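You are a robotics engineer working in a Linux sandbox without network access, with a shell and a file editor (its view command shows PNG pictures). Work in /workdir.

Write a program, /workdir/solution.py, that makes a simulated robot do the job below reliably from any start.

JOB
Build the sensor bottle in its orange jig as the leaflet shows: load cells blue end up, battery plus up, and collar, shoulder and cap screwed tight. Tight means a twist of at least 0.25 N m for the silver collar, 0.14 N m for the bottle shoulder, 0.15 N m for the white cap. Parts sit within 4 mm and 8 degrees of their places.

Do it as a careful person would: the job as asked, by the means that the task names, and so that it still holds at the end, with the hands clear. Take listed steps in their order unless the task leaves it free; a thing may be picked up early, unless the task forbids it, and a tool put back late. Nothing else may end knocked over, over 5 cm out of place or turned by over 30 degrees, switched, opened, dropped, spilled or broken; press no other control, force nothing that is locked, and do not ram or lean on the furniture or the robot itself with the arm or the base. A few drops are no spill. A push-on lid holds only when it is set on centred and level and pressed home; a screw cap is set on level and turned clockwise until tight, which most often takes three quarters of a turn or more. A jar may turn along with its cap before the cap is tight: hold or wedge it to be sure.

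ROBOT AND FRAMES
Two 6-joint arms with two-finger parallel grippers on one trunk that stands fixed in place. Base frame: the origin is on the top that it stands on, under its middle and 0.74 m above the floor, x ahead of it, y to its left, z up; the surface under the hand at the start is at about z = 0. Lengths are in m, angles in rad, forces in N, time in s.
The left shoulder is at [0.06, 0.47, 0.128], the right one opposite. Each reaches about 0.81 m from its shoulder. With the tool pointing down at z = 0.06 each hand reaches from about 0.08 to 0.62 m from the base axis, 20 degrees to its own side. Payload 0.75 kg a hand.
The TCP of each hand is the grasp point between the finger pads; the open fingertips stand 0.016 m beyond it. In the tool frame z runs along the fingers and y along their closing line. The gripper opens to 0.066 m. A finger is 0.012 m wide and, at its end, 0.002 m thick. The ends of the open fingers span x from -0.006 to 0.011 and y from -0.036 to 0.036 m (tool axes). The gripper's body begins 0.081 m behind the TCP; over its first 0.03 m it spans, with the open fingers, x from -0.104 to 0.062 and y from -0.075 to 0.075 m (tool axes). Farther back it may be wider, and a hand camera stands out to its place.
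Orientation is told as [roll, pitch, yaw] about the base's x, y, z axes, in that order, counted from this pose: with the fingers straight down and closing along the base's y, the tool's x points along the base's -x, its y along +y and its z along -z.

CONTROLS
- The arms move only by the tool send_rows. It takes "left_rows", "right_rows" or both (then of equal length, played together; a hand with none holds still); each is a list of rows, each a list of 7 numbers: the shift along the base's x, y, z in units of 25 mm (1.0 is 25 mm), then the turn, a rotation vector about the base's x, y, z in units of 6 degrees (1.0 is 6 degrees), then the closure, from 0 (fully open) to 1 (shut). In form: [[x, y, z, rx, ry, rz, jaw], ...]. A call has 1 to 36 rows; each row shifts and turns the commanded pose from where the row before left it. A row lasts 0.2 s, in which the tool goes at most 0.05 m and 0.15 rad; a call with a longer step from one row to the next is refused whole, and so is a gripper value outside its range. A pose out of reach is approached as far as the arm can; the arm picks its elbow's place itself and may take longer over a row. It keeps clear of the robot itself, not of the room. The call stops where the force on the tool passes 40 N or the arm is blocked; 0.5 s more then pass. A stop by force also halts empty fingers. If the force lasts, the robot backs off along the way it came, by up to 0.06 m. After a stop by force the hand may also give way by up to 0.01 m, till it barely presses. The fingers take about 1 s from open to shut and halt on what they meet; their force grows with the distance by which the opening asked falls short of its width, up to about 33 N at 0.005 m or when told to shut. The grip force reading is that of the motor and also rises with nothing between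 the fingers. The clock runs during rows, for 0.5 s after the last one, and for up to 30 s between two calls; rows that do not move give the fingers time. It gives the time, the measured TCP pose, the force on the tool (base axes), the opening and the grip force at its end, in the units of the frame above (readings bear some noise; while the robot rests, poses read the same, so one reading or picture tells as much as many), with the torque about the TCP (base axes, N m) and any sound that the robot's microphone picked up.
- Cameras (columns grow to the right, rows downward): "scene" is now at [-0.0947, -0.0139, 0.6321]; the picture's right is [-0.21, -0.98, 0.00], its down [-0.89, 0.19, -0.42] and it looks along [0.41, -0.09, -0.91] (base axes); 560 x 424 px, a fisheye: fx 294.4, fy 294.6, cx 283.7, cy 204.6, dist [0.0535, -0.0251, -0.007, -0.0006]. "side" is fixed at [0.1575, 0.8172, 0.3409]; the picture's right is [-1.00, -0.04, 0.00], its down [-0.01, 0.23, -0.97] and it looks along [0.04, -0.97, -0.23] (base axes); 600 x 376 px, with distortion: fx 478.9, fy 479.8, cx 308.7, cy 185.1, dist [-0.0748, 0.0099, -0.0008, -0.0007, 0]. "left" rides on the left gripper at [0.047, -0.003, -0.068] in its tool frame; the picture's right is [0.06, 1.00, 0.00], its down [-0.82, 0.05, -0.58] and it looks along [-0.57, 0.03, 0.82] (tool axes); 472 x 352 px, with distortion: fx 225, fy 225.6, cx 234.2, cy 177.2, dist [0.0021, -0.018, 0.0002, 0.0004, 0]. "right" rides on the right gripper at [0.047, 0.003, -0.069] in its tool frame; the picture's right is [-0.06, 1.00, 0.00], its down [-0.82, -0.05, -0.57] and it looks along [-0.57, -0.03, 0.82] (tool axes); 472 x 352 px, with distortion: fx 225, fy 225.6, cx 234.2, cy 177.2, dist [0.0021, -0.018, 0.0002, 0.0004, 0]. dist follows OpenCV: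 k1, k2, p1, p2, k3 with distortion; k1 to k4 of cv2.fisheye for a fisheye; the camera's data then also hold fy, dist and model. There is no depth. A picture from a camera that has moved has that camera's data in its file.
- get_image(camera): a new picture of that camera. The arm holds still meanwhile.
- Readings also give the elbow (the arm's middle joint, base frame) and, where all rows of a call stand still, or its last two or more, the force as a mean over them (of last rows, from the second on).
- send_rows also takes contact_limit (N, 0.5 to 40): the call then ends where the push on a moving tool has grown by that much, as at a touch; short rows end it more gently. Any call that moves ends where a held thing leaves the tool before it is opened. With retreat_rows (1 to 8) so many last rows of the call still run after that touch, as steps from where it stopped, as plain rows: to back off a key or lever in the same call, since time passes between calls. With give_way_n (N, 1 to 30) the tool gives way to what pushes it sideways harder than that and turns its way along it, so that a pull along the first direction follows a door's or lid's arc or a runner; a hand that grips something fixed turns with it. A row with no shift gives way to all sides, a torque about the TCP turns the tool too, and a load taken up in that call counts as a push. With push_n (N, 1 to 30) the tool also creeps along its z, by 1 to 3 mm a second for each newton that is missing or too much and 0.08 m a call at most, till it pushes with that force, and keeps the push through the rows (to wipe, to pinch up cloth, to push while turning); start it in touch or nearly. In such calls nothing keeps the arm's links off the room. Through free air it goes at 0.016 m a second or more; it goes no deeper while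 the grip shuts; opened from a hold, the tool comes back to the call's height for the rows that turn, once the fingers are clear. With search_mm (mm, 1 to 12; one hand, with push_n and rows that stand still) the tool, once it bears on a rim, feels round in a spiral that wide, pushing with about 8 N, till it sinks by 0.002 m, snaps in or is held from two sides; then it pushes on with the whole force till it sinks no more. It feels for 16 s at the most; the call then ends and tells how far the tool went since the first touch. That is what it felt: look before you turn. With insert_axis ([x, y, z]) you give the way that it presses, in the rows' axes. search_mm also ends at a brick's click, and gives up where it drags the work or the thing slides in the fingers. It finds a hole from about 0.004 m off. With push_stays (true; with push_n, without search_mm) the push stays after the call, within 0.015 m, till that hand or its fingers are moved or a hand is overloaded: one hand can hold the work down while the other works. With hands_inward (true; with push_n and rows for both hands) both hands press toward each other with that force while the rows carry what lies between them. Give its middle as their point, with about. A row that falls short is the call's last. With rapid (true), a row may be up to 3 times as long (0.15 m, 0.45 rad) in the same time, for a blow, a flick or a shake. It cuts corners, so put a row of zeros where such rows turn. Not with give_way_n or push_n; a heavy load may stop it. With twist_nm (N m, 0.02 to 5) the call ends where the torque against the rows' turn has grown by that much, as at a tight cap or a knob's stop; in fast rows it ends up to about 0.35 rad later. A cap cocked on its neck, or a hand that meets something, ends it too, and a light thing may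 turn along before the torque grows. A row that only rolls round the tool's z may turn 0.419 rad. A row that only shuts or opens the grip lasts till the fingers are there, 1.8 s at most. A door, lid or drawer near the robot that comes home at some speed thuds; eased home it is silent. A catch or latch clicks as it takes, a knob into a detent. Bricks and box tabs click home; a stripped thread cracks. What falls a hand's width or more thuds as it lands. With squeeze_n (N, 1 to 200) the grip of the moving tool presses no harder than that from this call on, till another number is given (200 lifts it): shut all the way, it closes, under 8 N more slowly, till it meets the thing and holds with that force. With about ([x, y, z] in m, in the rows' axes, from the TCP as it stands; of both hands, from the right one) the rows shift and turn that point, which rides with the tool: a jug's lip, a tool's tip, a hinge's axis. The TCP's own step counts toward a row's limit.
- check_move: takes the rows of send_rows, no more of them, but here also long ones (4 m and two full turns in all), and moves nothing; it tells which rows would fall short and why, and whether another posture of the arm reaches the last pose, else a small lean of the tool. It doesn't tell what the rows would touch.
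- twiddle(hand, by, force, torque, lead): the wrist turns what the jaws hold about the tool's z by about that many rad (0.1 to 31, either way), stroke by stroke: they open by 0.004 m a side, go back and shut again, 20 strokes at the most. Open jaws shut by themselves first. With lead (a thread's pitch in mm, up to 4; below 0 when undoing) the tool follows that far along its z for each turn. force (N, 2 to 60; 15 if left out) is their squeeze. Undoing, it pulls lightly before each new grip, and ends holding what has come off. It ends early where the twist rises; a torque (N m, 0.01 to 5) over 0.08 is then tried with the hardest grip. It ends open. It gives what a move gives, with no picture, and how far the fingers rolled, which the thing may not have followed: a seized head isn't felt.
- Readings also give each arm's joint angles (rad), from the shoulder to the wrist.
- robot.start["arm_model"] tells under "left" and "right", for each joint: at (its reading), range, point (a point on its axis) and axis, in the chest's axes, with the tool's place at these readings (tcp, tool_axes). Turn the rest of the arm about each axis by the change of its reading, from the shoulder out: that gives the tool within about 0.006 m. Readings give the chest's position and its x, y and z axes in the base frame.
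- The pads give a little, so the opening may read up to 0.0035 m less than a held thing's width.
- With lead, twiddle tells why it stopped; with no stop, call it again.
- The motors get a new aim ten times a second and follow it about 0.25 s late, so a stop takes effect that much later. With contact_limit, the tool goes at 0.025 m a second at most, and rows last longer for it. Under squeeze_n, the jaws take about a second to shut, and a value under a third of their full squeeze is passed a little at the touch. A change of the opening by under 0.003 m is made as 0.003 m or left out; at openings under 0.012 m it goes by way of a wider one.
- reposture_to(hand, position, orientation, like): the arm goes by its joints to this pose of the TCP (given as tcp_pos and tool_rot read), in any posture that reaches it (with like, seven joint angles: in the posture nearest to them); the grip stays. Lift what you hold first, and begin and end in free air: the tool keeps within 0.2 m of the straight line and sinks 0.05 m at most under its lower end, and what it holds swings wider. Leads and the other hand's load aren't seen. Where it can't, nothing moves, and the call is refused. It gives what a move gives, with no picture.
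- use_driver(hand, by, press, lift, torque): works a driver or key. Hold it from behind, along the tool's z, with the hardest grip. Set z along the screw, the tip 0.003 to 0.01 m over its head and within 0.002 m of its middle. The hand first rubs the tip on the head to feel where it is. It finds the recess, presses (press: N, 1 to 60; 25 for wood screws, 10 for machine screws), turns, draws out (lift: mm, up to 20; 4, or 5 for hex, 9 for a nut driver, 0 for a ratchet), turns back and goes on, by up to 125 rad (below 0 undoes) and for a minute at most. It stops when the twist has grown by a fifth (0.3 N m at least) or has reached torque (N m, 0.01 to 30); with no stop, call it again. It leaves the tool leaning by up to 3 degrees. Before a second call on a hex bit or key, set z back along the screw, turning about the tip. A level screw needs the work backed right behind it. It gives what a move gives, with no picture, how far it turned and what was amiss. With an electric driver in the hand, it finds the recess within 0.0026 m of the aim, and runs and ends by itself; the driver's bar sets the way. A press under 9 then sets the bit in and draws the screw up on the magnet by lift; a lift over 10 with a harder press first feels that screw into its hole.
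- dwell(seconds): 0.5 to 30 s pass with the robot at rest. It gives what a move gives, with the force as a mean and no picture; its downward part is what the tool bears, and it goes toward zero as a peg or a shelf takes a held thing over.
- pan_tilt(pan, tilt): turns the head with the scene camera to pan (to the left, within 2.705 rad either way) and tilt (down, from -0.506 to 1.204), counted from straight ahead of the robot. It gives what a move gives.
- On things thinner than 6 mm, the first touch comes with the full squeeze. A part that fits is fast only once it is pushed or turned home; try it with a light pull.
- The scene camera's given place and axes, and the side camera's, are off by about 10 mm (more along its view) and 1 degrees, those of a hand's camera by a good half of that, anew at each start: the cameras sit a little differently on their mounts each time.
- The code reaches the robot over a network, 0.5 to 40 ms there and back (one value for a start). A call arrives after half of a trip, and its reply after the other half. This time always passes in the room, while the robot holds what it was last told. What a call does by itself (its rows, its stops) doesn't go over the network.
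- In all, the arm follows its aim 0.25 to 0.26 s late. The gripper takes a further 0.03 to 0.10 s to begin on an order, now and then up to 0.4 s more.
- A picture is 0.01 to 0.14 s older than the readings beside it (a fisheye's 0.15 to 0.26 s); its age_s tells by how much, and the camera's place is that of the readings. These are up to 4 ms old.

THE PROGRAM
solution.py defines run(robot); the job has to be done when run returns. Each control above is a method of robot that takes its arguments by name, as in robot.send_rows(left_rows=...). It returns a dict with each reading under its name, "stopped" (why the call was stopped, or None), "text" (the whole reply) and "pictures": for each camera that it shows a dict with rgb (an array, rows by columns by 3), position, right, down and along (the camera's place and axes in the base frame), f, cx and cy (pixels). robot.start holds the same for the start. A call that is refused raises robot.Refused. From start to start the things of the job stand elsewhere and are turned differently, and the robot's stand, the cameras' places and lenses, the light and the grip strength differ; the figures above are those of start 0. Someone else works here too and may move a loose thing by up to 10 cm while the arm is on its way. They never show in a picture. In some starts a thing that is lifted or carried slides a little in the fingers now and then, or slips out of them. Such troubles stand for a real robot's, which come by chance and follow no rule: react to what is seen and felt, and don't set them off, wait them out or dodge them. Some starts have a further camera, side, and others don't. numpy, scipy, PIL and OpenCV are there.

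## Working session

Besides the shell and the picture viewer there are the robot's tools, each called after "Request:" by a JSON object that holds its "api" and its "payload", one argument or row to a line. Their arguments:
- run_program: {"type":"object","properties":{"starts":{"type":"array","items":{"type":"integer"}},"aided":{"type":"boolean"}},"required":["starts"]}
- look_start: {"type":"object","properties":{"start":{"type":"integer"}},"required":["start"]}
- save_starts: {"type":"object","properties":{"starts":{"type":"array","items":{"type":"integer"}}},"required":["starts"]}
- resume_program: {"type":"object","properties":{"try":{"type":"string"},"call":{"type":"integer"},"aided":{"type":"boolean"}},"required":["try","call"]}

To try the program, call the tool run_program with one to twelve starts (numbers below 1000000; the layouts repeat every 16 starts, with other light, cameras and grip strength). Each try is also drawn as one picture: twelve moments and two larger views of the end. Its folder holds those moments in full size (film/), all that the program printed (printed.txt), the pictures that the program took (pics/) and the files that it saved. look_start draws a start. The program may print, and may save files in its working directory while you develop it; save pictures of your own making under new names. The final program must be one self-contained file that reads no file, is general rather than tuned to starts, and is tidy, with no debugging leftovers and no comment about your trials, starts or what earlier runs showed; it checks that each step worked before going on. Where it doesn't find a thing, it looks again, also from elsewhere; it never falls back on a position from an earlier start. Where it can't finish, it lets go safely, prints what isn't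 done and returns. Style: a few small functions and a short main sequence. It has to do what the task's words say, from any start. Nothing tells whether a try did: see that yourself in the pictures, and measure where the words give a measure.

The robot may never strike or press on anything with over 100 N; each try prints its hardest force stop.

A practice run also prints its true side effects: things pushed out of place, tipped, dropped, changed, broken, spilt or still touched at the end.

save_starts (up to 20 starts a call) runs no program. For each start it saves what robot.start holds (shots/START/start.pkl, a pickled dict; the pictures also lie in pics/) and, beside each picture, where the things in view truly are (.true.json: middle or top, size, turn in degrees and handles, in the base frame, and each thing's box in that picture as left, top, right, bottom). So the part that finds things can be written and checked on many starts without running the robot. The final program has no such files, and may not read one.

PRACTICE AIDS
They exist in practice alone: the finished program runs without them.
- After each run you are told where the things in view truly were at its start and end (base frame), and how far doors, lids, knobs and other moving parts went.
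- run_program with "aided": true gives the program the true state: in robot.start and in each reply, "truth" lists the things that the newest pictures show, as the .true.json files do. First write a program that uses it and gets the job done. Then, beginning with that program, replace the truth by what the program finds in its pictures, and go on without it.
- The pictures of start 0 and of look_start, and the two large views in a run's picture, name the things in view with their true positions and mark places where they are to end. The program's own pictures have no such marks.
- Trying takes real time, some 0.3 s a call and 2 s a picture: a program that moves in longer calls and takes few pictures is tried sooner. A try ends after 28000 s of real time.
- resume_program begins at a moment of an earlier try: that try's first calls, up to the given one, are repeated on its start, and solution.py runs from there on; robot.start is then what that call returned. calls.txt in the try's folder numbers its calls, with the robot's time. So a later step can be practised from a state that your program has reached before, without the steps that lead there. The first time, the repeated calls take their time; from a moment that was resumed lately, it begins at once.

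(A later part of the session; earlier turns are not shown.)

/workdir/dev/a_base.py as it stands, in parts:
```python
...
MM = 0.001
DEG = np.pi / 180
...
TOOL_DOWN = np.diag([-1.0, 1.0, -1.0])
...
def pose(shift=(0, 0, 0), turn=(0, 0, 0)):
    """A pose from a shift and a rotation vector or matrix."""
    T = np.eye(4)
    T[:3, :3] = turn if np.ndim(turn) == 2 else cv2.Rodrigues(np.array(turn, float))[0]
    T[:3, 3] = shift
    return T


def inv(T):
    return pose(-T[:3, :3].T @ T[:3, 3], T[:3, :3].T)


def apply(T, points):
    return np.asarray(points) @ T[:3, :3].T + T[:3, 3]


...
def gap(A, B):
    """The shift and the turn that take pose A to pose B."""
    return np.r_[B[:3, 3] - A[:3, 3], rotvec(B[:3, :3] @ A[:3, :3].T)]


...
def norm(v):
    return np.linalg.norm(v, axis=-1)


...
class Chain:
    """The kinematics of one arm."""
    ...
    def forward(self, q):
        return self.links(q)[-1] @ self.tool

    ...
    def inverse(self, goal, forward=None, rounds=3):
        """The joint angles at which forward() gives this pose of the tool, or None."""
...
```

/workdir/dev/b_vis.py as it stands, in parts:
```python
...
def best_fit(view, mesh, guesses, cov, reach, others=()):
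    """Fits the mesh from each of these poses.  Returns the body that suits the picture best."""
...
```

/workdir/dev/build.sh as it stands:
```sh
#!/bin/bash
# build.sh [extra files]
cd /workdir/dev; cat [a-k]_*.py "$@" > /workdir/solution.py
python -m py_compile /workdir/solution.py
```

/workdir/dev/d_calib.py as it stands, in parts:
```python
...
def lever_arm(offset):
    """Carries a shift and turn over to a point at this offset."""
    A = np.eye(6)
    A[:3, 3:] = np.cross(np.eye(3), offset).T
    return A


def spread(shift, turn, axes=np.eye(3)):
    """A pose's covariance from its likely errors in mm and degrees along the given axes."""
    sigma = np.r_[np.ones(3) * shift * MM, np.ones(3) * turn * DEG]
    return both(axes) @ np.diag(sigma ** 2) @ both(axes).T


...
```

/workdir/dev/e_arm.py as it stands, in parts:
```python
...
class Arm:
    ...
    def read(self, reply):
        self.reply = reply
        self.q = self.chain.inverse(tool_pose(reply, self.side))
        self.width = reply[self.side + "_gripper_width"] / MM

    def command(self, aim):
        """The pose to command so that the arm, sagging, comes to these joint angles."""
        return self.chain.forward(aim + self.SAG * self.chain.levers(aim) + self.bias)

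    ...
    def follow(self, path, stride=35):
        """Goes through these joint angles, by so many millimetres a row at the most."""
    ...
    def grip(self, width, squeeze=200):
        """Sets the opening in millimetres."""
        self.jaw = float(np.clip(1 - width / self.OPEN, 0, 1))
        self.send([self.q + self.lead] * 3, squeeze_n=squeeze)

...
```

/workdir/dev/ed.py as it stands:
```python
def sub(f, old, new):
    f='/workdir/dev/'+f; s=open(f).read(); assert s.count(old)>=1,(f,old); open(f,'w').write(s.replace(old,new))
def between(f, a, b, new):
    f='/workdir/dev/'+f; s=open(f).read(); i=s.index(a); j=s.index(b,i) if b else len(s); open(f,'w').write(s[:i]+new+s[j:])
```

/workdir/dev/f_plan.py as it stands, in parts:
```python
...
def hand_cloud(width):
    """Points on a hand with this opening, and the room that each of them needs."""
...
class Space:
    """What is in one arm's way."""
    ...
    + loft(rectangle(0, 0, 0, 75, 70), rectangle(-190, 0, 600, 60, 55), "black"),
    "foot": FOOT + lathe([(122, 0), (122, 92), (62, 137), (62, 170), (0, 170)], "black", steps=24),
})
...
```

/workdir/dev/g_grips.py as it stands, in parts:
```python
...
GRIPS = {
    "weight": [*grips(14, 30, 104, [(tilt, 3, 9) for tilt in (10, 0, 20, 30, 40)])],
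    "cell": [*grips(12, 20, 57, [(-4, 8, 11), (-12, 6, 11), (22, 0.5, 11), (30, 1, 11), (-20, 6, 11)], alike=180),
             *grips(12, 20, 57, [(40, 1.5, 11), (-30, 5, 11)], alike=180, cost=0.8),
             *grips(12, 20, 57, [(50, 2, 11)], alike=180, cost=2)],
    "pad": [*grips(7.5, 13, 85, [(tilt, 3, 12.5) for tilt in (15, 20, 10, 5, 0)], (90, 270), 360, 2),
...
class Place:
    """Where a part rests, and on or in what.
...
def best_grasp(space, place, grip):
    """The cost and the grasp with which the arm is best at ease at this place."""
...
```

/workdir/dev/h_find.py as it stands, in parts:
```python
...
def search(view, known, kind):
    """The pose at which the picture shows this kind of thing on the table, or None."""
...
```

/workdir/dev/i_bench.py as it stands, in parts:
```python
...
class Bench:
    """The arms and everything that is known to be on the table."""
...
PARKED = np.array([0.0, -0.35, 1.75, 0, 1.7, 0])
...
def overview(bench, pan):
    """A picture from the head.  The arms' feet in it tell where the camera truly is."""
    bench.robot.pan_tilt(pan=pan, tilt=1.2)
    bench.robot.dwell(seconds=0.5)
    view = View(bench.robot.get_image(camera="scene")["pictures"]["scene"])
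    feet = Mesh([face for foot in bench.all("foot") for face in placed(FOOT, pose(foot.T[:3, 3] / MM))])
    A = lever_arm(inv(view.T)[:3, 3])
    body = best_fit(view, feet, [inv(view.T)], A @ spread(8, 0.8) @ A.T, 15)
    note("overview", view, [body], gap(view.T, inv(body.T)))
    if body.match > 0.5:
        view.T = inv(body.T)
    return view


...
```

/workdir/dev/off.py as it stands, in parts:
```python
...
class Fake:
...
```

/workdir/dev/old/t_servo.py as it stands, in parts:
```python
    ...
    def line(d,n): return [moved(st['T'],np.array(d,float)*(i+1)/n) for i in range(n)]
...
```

```bash
cd /workdir/dev; python - <<'EOF'
from ed import *
sub('i_bench.py','''    A = lever_arm(inv(view.T)[:3, 3])
    body = best_fit(view, feet, [inv(view.T)], A @ spread(8, 0.8) @ A.T, 15)
''','''    told, A = inv(view.T), lever_arm(inv(view.T)[:3, 3])
    guesses = [pose(Z * depth * MM, Z * roll * DEG) @ told for depth in range(-40, 41, 20) for roll in (-1.5, 0, 1.5)]
    body = best_fit(view, feet, guesses, A @ spread(10, 1) @ A.T, 15)
''')
EOF
cat > t10.py <<'EOF'


def run(robot):
    bench = Bench(robot)
    for arm in bench.arms:
        arm.follow([np.r_[arm.q[0], PARKED[1:]], PARKED])
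    rng, out = np.random.default_rng(1), []
    arm = bench.arms[1]
    for width in (40, 58):
        arm.grip(width)
        n = 0
        while n < 400:
            az, lean, side, yaw = rng.uniform(-20, 130) * DEG, rng.uniform(-10, 55) * DEG, rng.uniform(-30, 30) * DEG, rng.uniform(-180, 180) * DEG
            if rng.random() < 0.5: yaw = rng.choice([0, np.pi]) + rng.normal() * 0.2; side *= 0.3
            z = rng.uniform(0.012, 0.06)
            R = pose(turn=Z * az) @ pose(turn=Y * lean) @ pose(turn=X * side) @ pose(turn=Z * yaw) @ pose(turn=TOOL_DOWN)
            out_dir = pose(turn=Z * az)[:3, 0]
            Ts = [pose(arm.chain.shoulder * [1, 1, 0] + out_dir * r + Z * z) @ R for r in np.arange(0.2, 0.085, -0.004)]
            qs = [arm.chain.inverse(T) for T in Ts]
            if qs[0] is None or qs[0][4] > 2.19 or abs(qs[0][5]) > 2.9: continue
            n += 1
            poses = [arm.command(arm.q + arm.lead)] + [arm.chain.forward(a) for a in np.linspace(arm.q, qs[0], 8)[1:-1]] + Ts
            rows = [[*(gap(a, b) / arm.ROW), arm.jaw] for a, b in zip(poses, poses[1:])]
            try:
                r = robot.check_move(**{arm.side + "_rows": rows})
                out.append((width, az, lean, side, yaw, poses, qs, r["text"]))
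            except robot.Refused as e:
                print(e)
    pickle.dump(out, open("checks.pkl", "wb"))
    print(out[0][-1])
EOF
./build.sh z_debug.py t10.py
```

```text
(no output)
```

Request:
{"api": "run_program", "payload": {
  "starts": [37]
}}

```text
start 37: the program ran to its end; ended at 49 s after 804 calls; force stops 0; side effects: none; picture: runs/047_start37/film.png
truly, at the start (base frame, m): load cell middle [0.225, 0.227, 0.038], turned 0.0 degrees; black grip pad middle [0.281, 0.227, 0.051], turned 180.0 degrees; load cell middle [0.225, 0.172, 0.038], turned 0.0 degrees; black grip pad middle [0.281, 0.172, 0.051], turned 180.0 degrees; load cell middle [0.225, 0.117, 0.038], turned 0.0 degrees; black grip pad middle [0.281, 0.117, 0.051], turned 180.0 degrees; load cell middle [0.225, 0.062, 0.038], turned 0.0 degrees; black grip pad middle [0.281, 0.062, 0.051], turned 180.0 degrees; brass weight middle [0.32, -0.175, 0.062], turned -90.0 degrees; purple sensor board middle [0.137, -0.079, 0.007], turned -81.0 degrees; yellow battery middle [0.273, -0.333, 0.011], turned -31.0 degrees; teal light ring middle [0.181, -0.358, 0.005], turned -13.0 degrees; silver collar middle [0.381, 0.089, 0.015], turned -173.0 degrees; bottle shoulder middle [0.233, -0.234, 0.025], turned -112.0 degrees; white cap middle [0.148, -0.213, 0.009], turned 43.0 degrees; bottle frame middle [0.255, -0.07, 0.066], turned -90.0 degrees
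truly, at the end (base frame, m): load cell middle [0.225, 0.227, 0.038], turned 0.0 degrees; black grip pad middle [0.281, 0.227, 0.051], turned 180.0 degrees; load cell middle [0.225, 0.172, 0.038], turned 0.0 degrees; black grip pad middle [0.281, 0.172, 0.051], turned 180.0 degrees; load cell middle [0.225, 0.117, 0.038], turned 0.0 degrees; black grip pad middle [0.281, 0.117, 0.051], turned 180.0 degrees; load cell middle [0.225, 0.062, 0.038], turned 0.0 degrees; black grip pad middle [0.281, 0.062, 0.051], turned 180.0 degrees; brass weight middle [0.32, -0.175, 0.062], turned -90.0 degrees; purple sensor board middle [0.137, -0.079, 0.007], turned -81.0 degrees; yellow battery middle [0.273, -0.333, 0.011], turned -31.0 degrees; teal light ring middle [0.181, -0.358, 0.005], turned -13.0 degrees; silver collar middle [0.381, 0.089, 0.015], turned -173.0 degrees; bottle shoulder middle [0.233, -0.234, 0.025], turned -112.0 degrees; white cap middle [0.148, -0.213, 0.009], turned 43.0 degrees; oscilloscope scale knob middle [0.509, -0.595, 0.115], turned to 0.0 degrees (shut 0.0, open 270.0)
truly, parts that move: oscilloscope scale knob turns from 0 (shut) to 270 (open) degrees: 0 at the start, 0 to 0 on the way, 0 at the end
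right hand would fall short: row 21, 22, 23, 24, 25, 26, 27, 28, 29, 30, 31, 32, 33, 34, 35 (row 21: the arm would meet the robot's body; short by 0.003 m and 0.0 rad; no clear posture reaches the last pose from here)
```

```bash
cd /workdir/dev; cat > /tmp/an5.py <<'EOF'
exec(open('/workdir/dev/off.py').read())
import re,collections
np.set_printoptions(precision=3,suppress=True,linewidth=200)
out=pickle.load(open('/workdir/runs/047_start37/checks.pkl','rb'))
s=pickle.load(open('/workdir/shots/5/start.pkl','rb')); c=Chain(s,'right'); foot=c.shoulder*[1,1,0]
print(collections.Counter((re.search(r"\(row \d+: ([^;]*);",o[-1]) or [0,'ok'])[1] for o in out))
ims=[np.full((600,600,3),255,np.uint8) for _ in range(2)]
D=[]
for width,az,lean,side,yaw,poses,qs,t in out:
    m=re.search(r"\(row (\d+): ([^;]*); short by ([\d.]+)",t)
    if not m or 'body' not in m[2]: continue
    i=int(m[1])
    if i<8: continue
    T=poses[i].copy(); T[:3,3]+=pose(turn=Z*az)[:3,0]*float(m[3])
    pts,need=hand_cloud(width); H=apply(T,pts)-foot
    F=H[need==0]; r=norm(F[:,:2]); k=r.argmin()
    low=H[H[:,2]<0.1]; 
    D.append((width,az/DEG,lean/DEG,side/DEG,yaw/DEG,norm((T[:3,3]-foot)[:2])/MM,T[2,3]/MM,r[k]/MM,F[k,2]/MM,norm(low[:,:2]).min()/MM))
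    col=(0,160,0) if lean>25*DEG else (0,0,255)
    cv2.circle(ims[0],(int(250+F[k,0]*2000),int(450-F[k,1]*2000)),2,col,-1)
    cv2.circle(ims[1],(int(r[k]*4000-200),int(550-F[k,2]*4000)),2,col,-1)
for r in (100,112,122): 
    cv2.circle(ims[0],(250,450),2*r,(0,0,0)); cv2.line(ims[1],(r*4-200,0),(r*4-200,600),(0,0,0))
cv2.imwrite('/tmp/p.png',np.hstack(ims)); D=np.array(D); np.save('/tmp/D.npy',D)
for lo,hi in ((-10,10),(10,25),(25,40),(40,55)):
    k=(D[:,2]>lo)&(D[:,2]<hi); print(lo,hi,k.sum(),'tcp r',np.percentile(D[k,5],[5,50,95]).round(),'finger r',np.percentile(D[k,7],[5,25,50,75,95,100]).round(),'hand r',np.percentile(D[k,9],[5,25,50,75,95,100]).round())
EOF
python /tmp/an5.py
```

```text
Counter({"the arm would meet the robot's body": 800})
-10 10 226 tcp r [128. 154. 179.] finger r [111. 116. 121. 127. 146. 167.] hand r [ 72.  89. 105. 112. 117. 138.]
10 25 182 tcp r [120. 137. 157.] finger r [105. 111. 115. 117. 121. 124.] hand r [ 84. 106. 112. 115. 118. 121.]
25 40 198 tcp r [119. 132. 150.] finger r [102. 109. 112. 115. 118. 120.] hand r [101. 107. 112. 115. 118. 120.]
40 55 189 tcp r [116. 133. 148.] finger r [ 98. 106. 111. 116. 118. 120.] hand r [ 98. 106. 111. 116. 118. 120.]
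```

View /tmp/p.png

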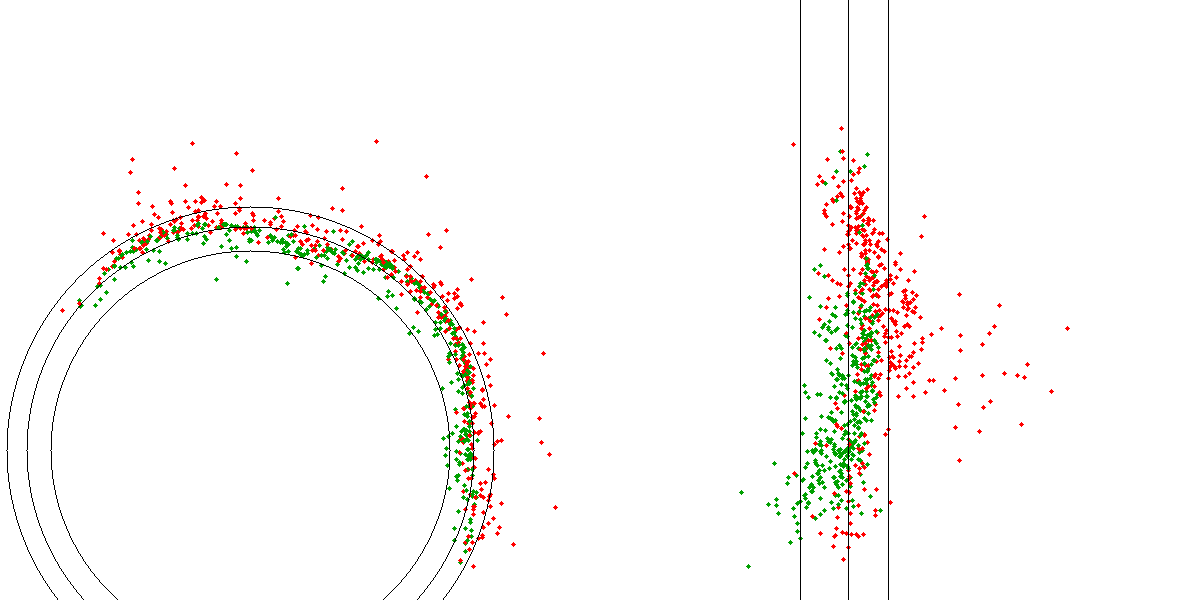

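```bash
cd /workdir/dev; python - <<'EOF'
from ed import *
sub('f_plan.py','[(122, 0), (122, 92), (62, 137), (62, 170), (0, 170)]','[(112, 0), (120, 35), (120, 70), (113, 92), (62, 137), (62, 170), (0, 170)]')
EOF
cat > /tmp/nf.py <<'EOF'
exec(open('/workdir/dev/off.py').read())
bench=Bench(Fake(0)); arm=bench.arms[1]
for a in bench.arms: a.q=PARKED.copy()
space=Space(bench,arm,bench.arms)
for kind,rs in (('battery',(125,132,140)),('cap',(129,135,145)),('board',(135,141,150)),('ring',(134,141,150)),('collar',(143,150,160))):
    for r in rs:
        for az in (70,):
            T=pose(arm.chain.shoulder*[1,1,0]+pose(turn=Z*az*DEG)[:3,0]*r*MM)
            print(kind,r,az,[(g.tilt,round(float(best_grasp(space,Place(T),g)[0]),1)) for g in GRIPS[kind]])
EOF
python /tmp/nf.py
```

```text
battery 125 70 [(0, inf), (10, inf), (20, inf), (30, inf), (40, inf)]
battery 132 70 [(0, inf), (10, inf), (20, inf), (30, inf), (40, inf)]
battery 140 70 [(0, inf), (10, inf), (20, 3.1), (30, 2.7), (40, 2.4)]
cap 129 70 [(0, inf), (15, inf), (30, inf), (45, inf)]
cap 135 70 [(0, inf), (15, inf), (30, inf), (45, inf)]
cap 145 70 [(0, inf), (15, inf), (30, 2.6), (45, 2.9)]
board 135 70 [(0, inf), (10, inf), (20, inf), (30, inf), (40, inf)]
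board 141 70 [(0, inf), (10, inf), (20, inf), (30, 2.8), (40, 2.5)]
board 150 70 [(0, inf), (10, inf), (20, 2.0), (30, 2.0), (40, 2.0)]
ring 134 70 [(0, inf), (10, inf), (20, inf), (30, inf), (40, inf)]
ring 141 70 [(0, inf), (10, inf), (20, inf), (30, inf), (40, inf)]
ring 150 70 [(0, inf), (10, inf), (20, 2.9), (30, inf), (40, inf)]
collar 143 70 [(0, inf), (15, inf), (30, inf), (45, inf)]
collar 150 70 [(0, inf), (15, inf), (30, 2.1), (45, 2.4)]
collar 160 70 [(0, inf), (15, 1.8), (30, 1.5), (45, 1.7)]
```

```bash
cd /workdir/dev; ls; wc -l [a-k]_*.py z_debug.py; cat build.sh; cat j_steps.py
```

```text
a_base.py
b_vis.py
build.sh
c_shapes.py
crop.py
d_calib.py
dry.py
e_arm.py
ed.py
f_plan.py
g_grips.py
h_find.py
i_bench.py
j_steps.py
k_main.py
mont.py
off.py
old
ovs.py
plan_all.py
plan_early.py
show.sh
slides.py
stats.py
sum.sh
t0.py
t10.py
t4.py
t5.py
t6.py
t7.py
t8.py
t9.py
tools.py
z_debug.py
  151 a_base.py
  272 b_vis.py
  108 c_shapes.py
   86 d_calib.py
  150 e_arm.py
  112 f_plan.py
  167 g_grips.py
  109 h_find.py
  175 i_bench.py
  277 j_steps.py
   58 k_main.py
   85 z_debug.py
 1750 total
#!/bin/bash
# build.sh [extra files]
cd /workdir/dev; cat [a-k]_*.py "$@" > /workdir/solution.py
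python -m py_compile /workdir/solution.py


# ---------------------------------------------------------------- taking and putting

STANDING = spread([6, 6, 1], [0.5, 0.5, 0.5])
ROLLING = spread([6, 6, 1], [1, 1, 8])
IN_SOCKET = spread([4, 4, 1], [5, 5, 6])
SEATED = spread([2, 2, 0.7], [0.4, 0.4, 1])
PECKS = [0.45 * MM * np.sqrt(i) * np.array([np.cos(2.4 * i), np.sin(2.4 * i), 0]) for i in range(12)]


def in_fingers(arm, scale=1.0):
    """How a held part may lie otherwise than thought: it slides and swivels between the pads."""
    A = lever_arm(arm.tool[:3, :3] @ (arm.held.in_hand[:3, 3] - [0, 0, 0.01]))
    return A @ spread([1.5, 0.8, 1.5], [1.5, 3, 2], arm.tool[:3, :3]) @ A.T * scale ** 2


def spot(bench, arm, part, doubt, reach, needed=0.45):
    """Finds the part near where it is thought to be.  If it does not fit there, tries round about."""
    view, thought, best = arm.look(), part.T, None
    rng = np.random.default_rng(0)
    for step in [np.zeros(6), *rng.multivariate_normal(np.zeros(6), doubt * (reach / 12) ** 2, reach)]:
        part.T = moved(thought, step)
        body = bench.see(arm, view, {part: doubt}, reach)[part]
        best = max(best or body, body, key=lambda body: body.match * body.count)
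        if best.match > 0.8:
            break
    part.T = view.T @ best.T
    body = bench.see(arm, view, {part: doubt}, 4)[part]
    note("spot", view, [body, arm.fingers], part.kind, gap(thought, view.T @ body.T))
    part.T = view.T @ body.T if body.match > needed else thought
    return body.match > needed


def pinch(arm, part, grasp):
    """Comes down on the part and shuts the fingers on it."""
    if arm.lower(part.T @ grasp, within=0.8) > 3 * MM:
        raise Setback(f"the fingers do not get round the {part.kind}")
    note("lowered", None, None, gap(arm.tool, part.T @ grasp))
    part.in_hand = inv(arm.tool) @ part.T
    arm.grip(0)
    arm.held = part
    note("gripped", None, None, arm.width)
    feel_hold(arm)


def holds(arm):
    return arm.held is not None and -3.5 < arm.width - arm.held.grip.width < 2.5


def feel_hold(arm):
    if not holds(arm):
        raise Setback(f"the fingers do not hold the {arm.held.kind}")


def back_out(arm, place):
    """Lifts the hand from a place and takes it out by the gate."""
    start = arm.tool
    for T in (place.hover, place.gate) if place.holder else (place.gate,):
        arm.go(pose(T[:3, 3] - place.T[:3, 3]) @ start, 4)


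def lookout(bench, arm, tool):
    """A posture a little behind this pose of the tool, as far as there is room."""
    space = Space(bench, arm)
    for back in (0.04, 0.02):
        q = arm.calibration.joints(tool @ pose(-Z * back))
        if strain(q) is not None and space.room(q, arm.width) > 8 * MM:
            return q
    return arm.joints(tool)


def take(bench, arm, part, grasp):
    place = part.place
    doubt = IN_SOCKET if place.holder else STANDING if part.T[2, 2] > 0.5 else ROLLING
    bench.park(bench.other(arm))
    arm.grip(part.grip.gape)
    bench.travel(arm, lookout(bench, arm, place.gate @ grasp))
    if not spot(bench, arm, part, doubt, 20):
        raise Setback(f"the {part.kind} is not where it was")
    arm.go(raised(part.T, 0.018) @ grasp, 2)
    if not spot(bench, arm, part, doubt, 6) and not place.holder:
        raise Setback(f"the {part.kind} has been moved")
    pinch(arm, part, grasp)
    part.place = None
    back_out(arm, place)
    feel_hold(arm)


def line_up(bench, arm, place, scale=0.5):
    """Looks at the held part and its holder together.  Returns the pose that the part is to take."""
    part, holder, view = arm.held, place.holder, arm.look()
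    feel_hold(arm)
    doubts = {holder: SEATED} if holder else {}
    bodies = bench.see(arm, view, {**doubts, part: in_fingers(arm, scale)}, 4 + round(4 * scale))
    note("line_up", view, [*bodies.values(), arm.fingers], *[x for t, b in bodies.items() if b.cov is not None for x in (t.kind, gap(view.T @ b.prior, view.T @ b.T))])
    slid = bodies[part].match < 0.5 and spot(bench, arm, part, in_fingers(arm, 2), 20, 0.6)
    part.in_hand = inv(arm.tool) @ (part.T if slid else view.T @ bodies[part].T)
    return view.T @ bodies[holder].T @ inv(holder.T) @ place.T if holder else place.T


def put(bench, arm, place):
    """Sets the held part into its place.  Where it meets the rim, it is tried again a little aside."""
    part, low_enough = arm.held, place.drop + (3 if place.holder else 7.5) * MM
    bench.travel(arm, arm.joints(place.gate @ inv(part.in_hand)))
    line_up(bench, arm, place, 1)
    for offset in [*PECKS, None]:
        arm.go(raised(place.hover, 0.003) @ inv(part.in_hand), 2)
        if offset is None:
            raise Setback(f"the {part.kind} does not go into its place")
        seat = line_up(bench, arm, place)
        goal, foot = seat @ pose(offset) @ inv(part.in_hand), part.in_hand[:3, 3]
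        arm.lower(raised(goal, place.depth + MM), foot)
        note("mouth", None, None, gap(seat, arm.tool @ part.in_hand))
        floor = place.drop or -4 * MM
        height = floor + arm.lower(raised(goal, floor), foot, 1.5)
        note("PECK", None, None, part.kind, "height %.1f" % (height / MM), gap(seat, arm.tool @ part.in_hand), arm.reply[arm.side + "_force"])
        if height < low_enough:
            seen = gap(line_up(bench, arm, place), arm.tool @ part.in_hand)
            note("BOTTOM", None, None, seen)
            if seen[2] < low_enough + MM:
                return


def let_go(arm, place):
    part, arm.held = arm.held, None
    arm.go(raised(arm.tool, 0.0005), 0.4)
    arm.grip(part.grip.gape)
    back_out(arm, place)


def near(A, B):
    miss = gap(A, B)
    return abs(miss[2]) < 4 * MM and norm(miss[:2]) < 10 * MM and norm(miss[3:5]) < 10 * DEG


def check_seat(bench, arm, part, T):
    """Looks whether the part has this pose."""
    part.T = T
    seated = spot(bench, arm, part, IN_SOCKET, 6) and near(T, part.T)
    note("PLACED", None, None, part.kind, gap(T, part.T), truth(part.kind, T[:3, 3] + Z * 0.03), truth("frame"))
    part.T = T
    if not seated:
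        raise Setback(f"the {part.kind} is not seen in its place")


def deliver(bench, arm, place, grasp):
    """Puts the held part into this place, which the hand is to meet with this grasp."""
    part = arm.held
    part.in_hand, part.grasp = part.in_hand @ part.grasp @ inv(grasp), grasp
    part.last_places = [place, part.last_places[-1]]
    put(bench, arm, place)
    let_go(arm, place)
    part.T = place.T
    if place.holder:
        check_seat(bench, arm, part, place.T)
    part.place = place


def carry(bench, part, leg):
    part.grip, part.grasp, part.last_places = leg.grip, leg.take, [part.place]
    take(bench, leg.arm, part, leg.take)
    deliver(bench, leg.arm, leg.place, leg.put)


# ---------------------------------------------------------------- screwing

def turn_stroke(arm, needed):
    """Turns the held part clockwise as far as the wrist goes.  Returns whether it has become tight.

    The median of all its twist readings is the friction of wrist and thread.
    """
    part, extra = arm.held, [0, 0]
    while arm.spin * (arm.q[5] + arm.lead[5]) < 2.75:
        before = arm.q[5]
        arm.roll(3 * DEG if len(extra) < 4 or extra[-1] > 0.05 else 10 * DEG)
        feel_hold(arm)
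        part.turns += arm.spin * (arm.q[5] - before) / (2 * np.pi)
        part.twists.append(arm.twist)
        extra.append(arm.twist - np.median([0.12] * 5 + part.twists))
        if min(extra[-2:]) > needed + 0.07 or extra[-1] > needed + 0.2:
            return True
    return False


def tighten(bench, part):
    """Screws the part down stroke by stroke, each with a fresh and centred grip."""
    place, part.grip, tight = part.place, GRIPS[part.kind][0], False
    eases = {space.arm: best_grasp(space, place, part.grip) for space in Planner(bench, part).spaces}
    arm = min(eases, key=lambda arm: eases[arm][0] + 0.3 * bench.parked(arm))
    bench.park(bench.other(arm))
    arm.grip(part.grip.gape)
    while not tight:
        if part.turns > place.turns + 3:
            raise Setback(f"the {part.kind} does not get tight")
        q = arm.joints(raised(part.T, 0.02) @ part.grip.grasps[0])
        bench.travel(arm, np.r_[q[:5], -2.7 * arm.spin])
        spot(bench, arm, part, SEATED, 6)
        part.T = pose(part.T[:3, 3])
        pinch(arm, part, pose(turn=Z * angle_about(Z, Y, arm.tool[:3, 1])) @ part.grip.grasps[0])
        n = len(part.twists)  # dev
        tight = turn_stroke(arm, place.twist)
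        note("stroke", None, None, part.kind, np.round(np.array(part.twists[n:]) * 100).astype(int), part.T[:3, 3] / MM, arm.tool[:3, 3] / MM)
        let_go(arm, Place(part.T, 0))
        part.T = raised(place.T, -place.sink * min(part.turns / place.turns, 1))
    note("TIGHT", None, None, part.kind, "turns", part.turns, truth(part.kind), truth("frame"))
    if part.turns < 0.7 * place.turns:
        raise Setback(f"the {part.kind} jams on its thread")


# ---------------------------------------------------------------- setbacks

def set_aside(bench, arm, places):
    """Puts the held part into the one of these places that is easiest to reach."""
    eases = {place: best_grasp(Space(bench, arm), place, arm.held.grip) for place in places}
    place = min(eases, key=lambda place: eases[place][0])
    if eases[place][1] is None:
        raise Setback(f"there is no place to put the {arm.held.kind} down")
    deliver(bench, arm, place, eases[place][1])


def free_hand(bench, arm, places):
    """Lifts the hand, puts down what it carries, and parks it."""
    part = arm.held
    if part and (part.place or not holds(arm)):
        arm.held = None
        arm.grip(max(part.grip.gape, arm.width + 5))
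    if not bench.parked(arm):
        with suppress(Setback):
            arm.go(raised(arm.tool, 0.025), 4)
        if arm.held:
            set_aside(bench, arm, places(bench, part))
        bench.park(arm)


def look_in(bench, part, place):
    """Looks from several sides whether the part is in or on this place."""
    part.T = place.T
    for arm in bench.arms:
        for q in viewpoints(bench, arm, place.hover[:3, 3], 2):
            bench.travel(arm, q)
            if spot(bench, arm, part, IN_SOCKET, 10, 0.6):
                part.place = place if near(place.T, part.T) else Place(part.T, place.depth, place.holder)
                part.T = part.place.T
                return True
        bench.park(arm)
    return False


def recover(bench, part):
    """Frees the hands after a setback, and finds out where the part is now."""
    for arm in bench.arms:
        part.mishaps += [(arm, part.grip)] * (not bench.parked(arm))
        free_hand(bench, arm, stopovers)
    if part.turns or any(look_in(bench, part, place) for place in part.last_places if place.holder):
        return
    if part.kind not in LOOKS:
        raise Setback(f"the {part.kind} is lost")
    find(bench, part.kind, part)


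def install(bench, part, target):
    """Brings the part to its place and fastens it, by as many legs and tries as it takes."""
    setback = None
    for _ in range(8):
        try:
            if setback:
                recover(bench, part)
                setback = None
            if part.place is not target:
                carry(bench, part, Planner(bench, part).first_leg(target))
            if part.place is target:
                return tighten(bench, part) if target.twist else None
        except Setback as error:
            note("SETBACK", None, None, error, truth(part.kind, part.T[:3, 3]))
            setback = error
    raise setback or Setback(f"the {part.kind} does not get to its place")
```

```bash
cd /workdir/dev; cat e_arm.py k_main.py z_debug.py
```

```text
# ---------------------------------------------------------------- moving an arm

class Setback(Exception):
    """A step did not work out."""


class Arm:
    """One arm.  Each joint sags and trails its command by a dead band; the moves make up for both."""

    SAG = np.array([0, 39, 30, 80, 60, 0]) / 1000
    BAND = np.array([4, 10, 8, 3, 3.3, 4.4]) / 1000
    ROW = np.r_[[25 * MM] * 3, [6 * DEG] * 3]
    OPEN = 66

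    def __init__(self, robot, side):
        self.robot, self.side, self.chain = robot, side, Chain(robot.start, side)
        self.read(robot.start)
        self.lead, self.bias, self.jaw, self.held = np.zeros(6), np.zeros(6), 0.0, None
        self.spin = np.sign(self.chain.axes[5] @ self.chain.tool[:3, 2])
        self.told_mount = inv(tool_pose(robot.start, side)) @ View(robot.start["pictures"][side]).T
        self.calibration = Calibration(self.chain, self.told_mount)

    @property
    def tool(self):
        return self.calibration.tool(self.q)

    def read(self, reply):
        self.reply = reply
        self.q = self.chain.inverse(tool_pose(reply, self.side))
        self.width = reply[self.side + "_gripper_width"] / MM

    def command(self, aim):
        """The pose to command so that the arm, sagging, comes to these joint angles."""
        return self.chain.forward(aim + self.SAG * self.chain.levers(aim) + self.bias)

    def send(self, aims, **options):
        """Commands these joint angles in turn.  Returns why the arm stopped short, if it did."""
        rows = []
        for a, b in pairwise(self.command(aim) for aim in [self.q + self.lead, *aims]):
            step = gap(a, b) / self.ROW
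            count = int(max(norm(step[:3]) / 1.95, norm(step[3:]) / 1.4)) + 1
            rows += [[*(step / count), self.jaw]] * count
        for i in range(0, len(rows), 36):
            try:
                self.read(self.robot.send_rows(**{self.side + "_rows": rows[i:i + 36]}, **options))
            except self.robot.Refused as refusal:
                raise Setback(f"a move was refused: {refusal}") from refusal
            if self.reply["stopped"] or "out of reach" in self.reply["text"]:
                self.lead = np.zeros(6)
                return self.reply["stopped"] or "out of reach"
        self.lead = aims[-1] - self.q
        return None

    def follow(self, path, stride=35):
        """Goes through these joint angles, by so many millimetres a row at the most."""
        aims, q, lead = [], self.q, np.clip(self.lead, -self.BAND, self.BAND)
        for goal in path:
            lead = np.where(np.abs(goal - q) > 0.7 * self.BAND + 0.002, np.sign(goal - q) * self.BAND, lead)
            rows = int(self.sweep(q, goal) / (stride * MM) * 1.4) + 1
            shares = np.linspace(0, 1, rows + 1)[1:]
            shares = 0.6 * shares + 0.4 * (1 - np.cos(np.pi * shares)) / 2
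            aims += [q + lead + (goal - q) * share for share in shares]
            q = goal
        stopped = self.send(aims)
        lead = np.clip(self.lead, -self.BAND, self.BAND)
        self.lead, self.bias = lead, 0.9 * (self.bias + self.lead - lead)
        if stopped:
            raise Setback(f"the {self.side} arm stopped: {stopped}")

    def sweep(self, a, b):
        """How far the hand travels between two postures; a turn counts as at a 0.27 m radius."""
        steps = [gap(p, q) for p, q in pairwise(map(self.chain.forward, np.linspace(a, b, 5)))]
        return 4 * max(max(norm(step[:3]), 0.27 * norm(step[3:])) for step in steps)

    def joints(self, goal):
        q = self.calibration.joints(goal)
        if q is None:
            raise Setback(f"out of the {self.side} arm's reach")
        return q

    def go(self, goal, within=3, stride=12):
        """Takes the tool straight to this pose, till it is within so many millimetres."""
        for _ in range(4):
            start = self.tool
            step = gap(start, goal)
            if norm(step[:3]) < within * MM and norm(step[3:]) < 0.4 * within * DEG:
                return
            legs = int(norm(step[:3]) / 0.03) + 1
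            self.follow([self.joints(moved(start, step * (i + 1) / legs)) for i in range(legs)], stride)

    def lower(self, goal, point=(0, 0, 0), within=0.4):
        """Comes down on this pose in small steps, steering the given point of the tool, till it is
        there or stands on something.  Returns how far above the pose it has stopped.

        The joints that lower the hand never turn back, so only the first has a dead band to cross.
        """
        spot = apply(goal, point)
        slopes = self.chain.jacobian(self.q, spot)
        swing, pressing = slopes[:3, 0], -slopes[2] @ self.lead - np.abs(slopes[2]) @ self.BAND
        for i in range(40):
            tool = self.tool
            miss, turn = spot - apply(tool, point), gap(tool, goal)[3:]
            if miss[2] > -within * MM or pressing > 8 * MM:
                break
            aside, drop = miss @ unit(swing), np.clip(-0.35 * miss[2], 0.8 * MM, 6 * MM)
            if abs(aside) > within * MM and miss[2] > -2.5 * MM and i < 16:
                drop = 0
            along = np.clip(0.7 * (miss * [1, 1, 0] - aside * unit(swing)), -0.5 * drop, 0.5 * drop)
            turn *= 0.5 * (miss[2] < -5 * MM and norm(turn) > 0.7 * DEG)
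            aim = self.lead + self.joints(moved(tool @ pose(point), np.r_[along - Z * drop, turn]) @ inv(pose(point)))
            lead = np.clip(aim[0] - self.q[0], -0.007, 0.007)
            if abs(aside) > 0.75 * within * MM:
                aim[0] += 0.5 * aside / norm(swing) + np.sign(aside) * max(0, 0.003 - np.sign(aside) * lead)
            else:
                aim[0] -= 0.3 * lead
            if self.send([aim]):
                break
            sunk = apply(tool, point)[2] - apply(self.tool, point)[2]
            pressing = max(min(pressing, 0), pressing + drop - 1.15 * max(sunk, 0))
            note("   step", None, None, "h %.1f drop %.1f sunk %.1f pressing %.1f fz %.1f" % (-miss[2] / MM - sunk / MM, drop / MM, sunk / MM, pressing / MM, self.reply[self.side + "_force"][2]))
        return apply(self.tool, point)[2] - spot[2]

    def roll(self, angle):
        """Turns the wrist alone, clockwise as seen from above."""
        steps = np.linspace(0, angle, int(abs(angle) / 0.14) + 2)[1:]
        self.send([self.q + self.lead + np.eye(6)[5] * self.spin * step for step in steps])

    @property
    def twist(self):
        return self.reply[self.side + "_wrist_torque"][2]

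    def grip(self, width, squeeze=200):
        """Sets the opening in millimetres."""
        self.jaw = float(np.clip(1 - width / self.OPEN, 0, 1))
        self.send([self.q + self.lead] * 3, squeeze_n=squeeze)

    def look(self):
        """A picture from the hand's camera, which is placed where the calibration puts it."""
        view = View(self.robot.get_image(camera=self.side)["pictures"][self.side])
        view.T = self.tool @ self.calibration.mount
        if self.held:
            self.held.T = self.tool @ self.held.in_hand
        return view

    @property
    def fingers(self):
        """The fingers as the hand's camera sees them."""
        return Body(Mesh(finger_faces(self.width) + knuckle_faces(self.width)), inv(self.calibration.mount))


# ---------------------------------------------------------------- the job

def frame_slots(frame):
    """The places for the weight, the load cells and the pads."""
    floor = raised(frame.T, 0.0265)
    slots = {"weight": [Place(floor, 0.0995, frame, drop=0.006)]}
    for kind, radius in (("cell", CELL_RADIUS), ("pad", PAD_RADIUS)):
        slots[kind] = [Place(floor @ turn @ pose(X * radius * MM), 0.0155, frame, (floor @ turn)[:3, 0] * 0.03, 0.005)
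                       for turn in QUARTERS]
    return slots


STACK = [
    ("collar", 0.1225, 0.016, "frame", dict(thread=(0.25, 3, 0.005))),
    ("board", 0.1416, 0.005, "collar", {}),
    ("battery", 0.1434, 0.011, "board", {}),
    ("shoulder", 0.1295, 0.0375, "collar", dict(thread=(0.14, 2, 0.006), way_out=Z * 0.004)),
    ("ring", 0.1817, 0.021, "shoulder", {}),
    ("cap", 0.1967, 0.006, "shoulder", dict(thread=(0.15, 2, 0.006))),
]


def build(bench, to_do):
    """Does the leaflet's steps in their order, and strikes each off the list."""
    frame = bench.one("frame")
    bench.slots = bench.slots or frame_slots(frame)
    for kind in bench.slots:
        while bench.free(bench.slots[kind]):
            install(bench, *next_pair(bench, kind))
            checkpoint(bench, kind)  # dev
        to_do.remove(kind)
    for kind, height, depth, holder, extras in STACK:
        if bench.all(kind) and bench.one(kind).place.holder: to_do.remove(kind); continue  # dev
        part = find(bench, kind, *bench.all(kind))
        install(bench, part, Place(raised(frame.T, height), depth, bench.one(holder), **extras))
        to_do.remove(kind)
        checkpoint(bench, kind)  # dev


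def run(robot):
    robot = Spy(robot)  # dev
    bench, to_do = Bench(robot), ["weight", "cell", "pad", *(step[0] for step in STACK)]
    try:
        for arm in bench.arms:
            arm.follow([np.r_[arm.q[0], PARKED[1:]], PARKED])
        survey(bench)
        for arm in bench.arms:
            calibrate(bench, arm)
        checkpoint(bench, "calibrated")  # dev
        build(bench, to_do)
    except Setback as setback:
        log("GAVE UP", setback)  # dev
        print(f"Stopped, as {setback}.  Not done: {', '.join(to_do)}.")
    for arm in bench.arms:
        with suppress(Setback):
            free_hand(bench, arm, table_places)


# ================================================================ development hooks
import pickle, time, os
np.set_printoptions(precision=1, suppress=True, linewidth=200)
DBG = dict(calls=0, n=0, t0=time.time(), truth=None)
LOG = open("log.txt", "w")
def fmt(a):
    if isinstance(a, np.ndarray) and a.shape == (6,): return "[%s mm %s deg]" % (np.round(a[:3] / MM, 1), np.round(a[3:] / DEG, 1))
    if isinstance(a, (float, np.floating)): return "%.2f" % a
    return str(a)
def log(*a):
    LOG.write("%4d " % DBG["calls"] + " ".join(fmt(x) for x in a) + "\n"); LOG.flush()
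def overlay(view, bodies, sc=2):
    im = np.clip(255 * (np.clip(view.rgb, 0, 255) / 255) ** 0.8, 0, 255).astype(np.uint8)[..., ::-1]
    im = cv2.resize(im, None, fx=sc, fy=sc, interpolation=cv2.INTER_CUBIC)
    for k, (b, e) in enumerate([x for x in zip(bodies, outline(view, bodies, 4)) if x[1] is not None]):
        for u in view.project(apply(b.T, e[0])) if len(e[0]) else []:
            u = (u + .5) * sc - .5
            cv2.circle(im, (int(round(u[0])), int(round(u[1]))), 1, [(0, 255, 255), (255, 0, 255), (255, 255, 0), (0, 0, 255)][k % 4], -1)
    return im if view.fisheye else im[::-1, ::-1].copy()
def note(tag, view=None, bodies=None, *a):
    if view is not None:
        os.makedirs("ov", exist_ok=True)
        cv2.imwrite("ov/%04d%s.jpg" % (DBG["calls"], a[0] if tag == "search" else ""), overlay(view, bodies))
        a = a + tuple("%.2f/%d" % (b.match, b.count) for b in bodies if b.cov is not None)
    log(tag, *a)
class Spy:
    def __init__(self, robot):
        self.robot, self.start, self.Refused = robot, robot.start, robot.Refused
        DBG["truth"] = robot.start.get("truth")
    def __getattr__(self, name):
        if name.startswith("__"): raise AttributeError(name)
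        f = getattr(self.robot, name)
        def call(**kw):
            r = f(**kw); DBG["calls"] += 1
            if name == "get_image" and r.get("truth"): DBG["truth"] = r["truth"]
            if r.get("stopped"): log("STOPPED", name, r["stopped"])
            for k in r:
                if k not in self.start and k not in ("truth", "taken") and "mean force" not in k and "joints allow" not in k: log("EXTRA", name, k, str(r[k])[:200])
            for line in r.get("text", "").splitlines():
                if any(w in line.lower() for w in ("sound", "heard", "thud", "crack", "click")): log("SOUND", line[:200])
            return r
        return call
def truth(word, near=None):
    T = DBG["truth"] or []
    T = T["things"] if isinstance(T, dict) else T
    L = [t for t in T if word in t["name"]]
    if near is not None: L = sorted(L, key=lambda t: norm(np.array(t["centre"]) - near))[:1]
    return [(t["centre"], t.get("yaw"), t.get("tilt")) for t in L]
def checkpoint(bench, tag):
    robot = bench.robot
    bench.robot = None
    for a in bench.arms: a.robot = None
    def plain(x):
        if isinstance(x, (Thing, Arm, Calibration, Chain, Bench, Place, Grip)):
            if id(x) not in ids:
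                ids[id(x)] = len(objs); objs.append(None)
                objs[ids[id(x)]] = (type(x).__name__, {k: plain(v) for k, v in x.__dict__.items() if k != "mesh"})
            return ("@", ids[id(x)])
        if isinstance(x, list): return [plain(v) for v in x if not isinstance(v, tuple)]
        if isinstance(x, dict): return {k: plain(v) for k, v in x.items()}
        return x
    ids, objs = {}, []
    plain(bench)
    pickle.dump((DBG["calls"], objs), open("state_%d.pkl" % DBG["calls"], "wb"))
    bench.robot = robot
    for a in bench.arms: a.robot = robot
    log("=== checkpoint", tag, "real %.0f s" % (time.time() - DBG["t0"]))
def restore(path, robot):
    DBG["calls"], objs = pickle.load(open(path, "rb"))
    made = [globals()[n].__new__(globals()[n]) for n, _ in objs]
    def live(x):
        if isinstance(x, tuple) and len(x) == 2 and isinstance(x[0], str) and x[0] == "@": return made[x[1]]
        if isinstance(x, list): return [live(v) for v in x]
        if isinstance(x, dict): return {k: live(v) for k, v in x.items()}
        return x
    for m, (n, d) in zip(made, objs):
        m.__dict__.update({k: live(v) for k, v in d.items()})
        if n == "Thing": m.mesh = mesh_of(m.kind)
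        if n in ("Arm", "Bench"): m.robot = robot
    return made[0]
def describe(leg, target):
    arm, grip, take, put, place = leg
    return "%s w%.0f t%d -> %s" % (arm.side, grip.width, grip.tilt, "direct" if place is target else "%s %s" % (np.round(place.T[:2, 3] / MM).astype(int), "up" if place.T[2, 2] > 0.5 else "lying"))
```

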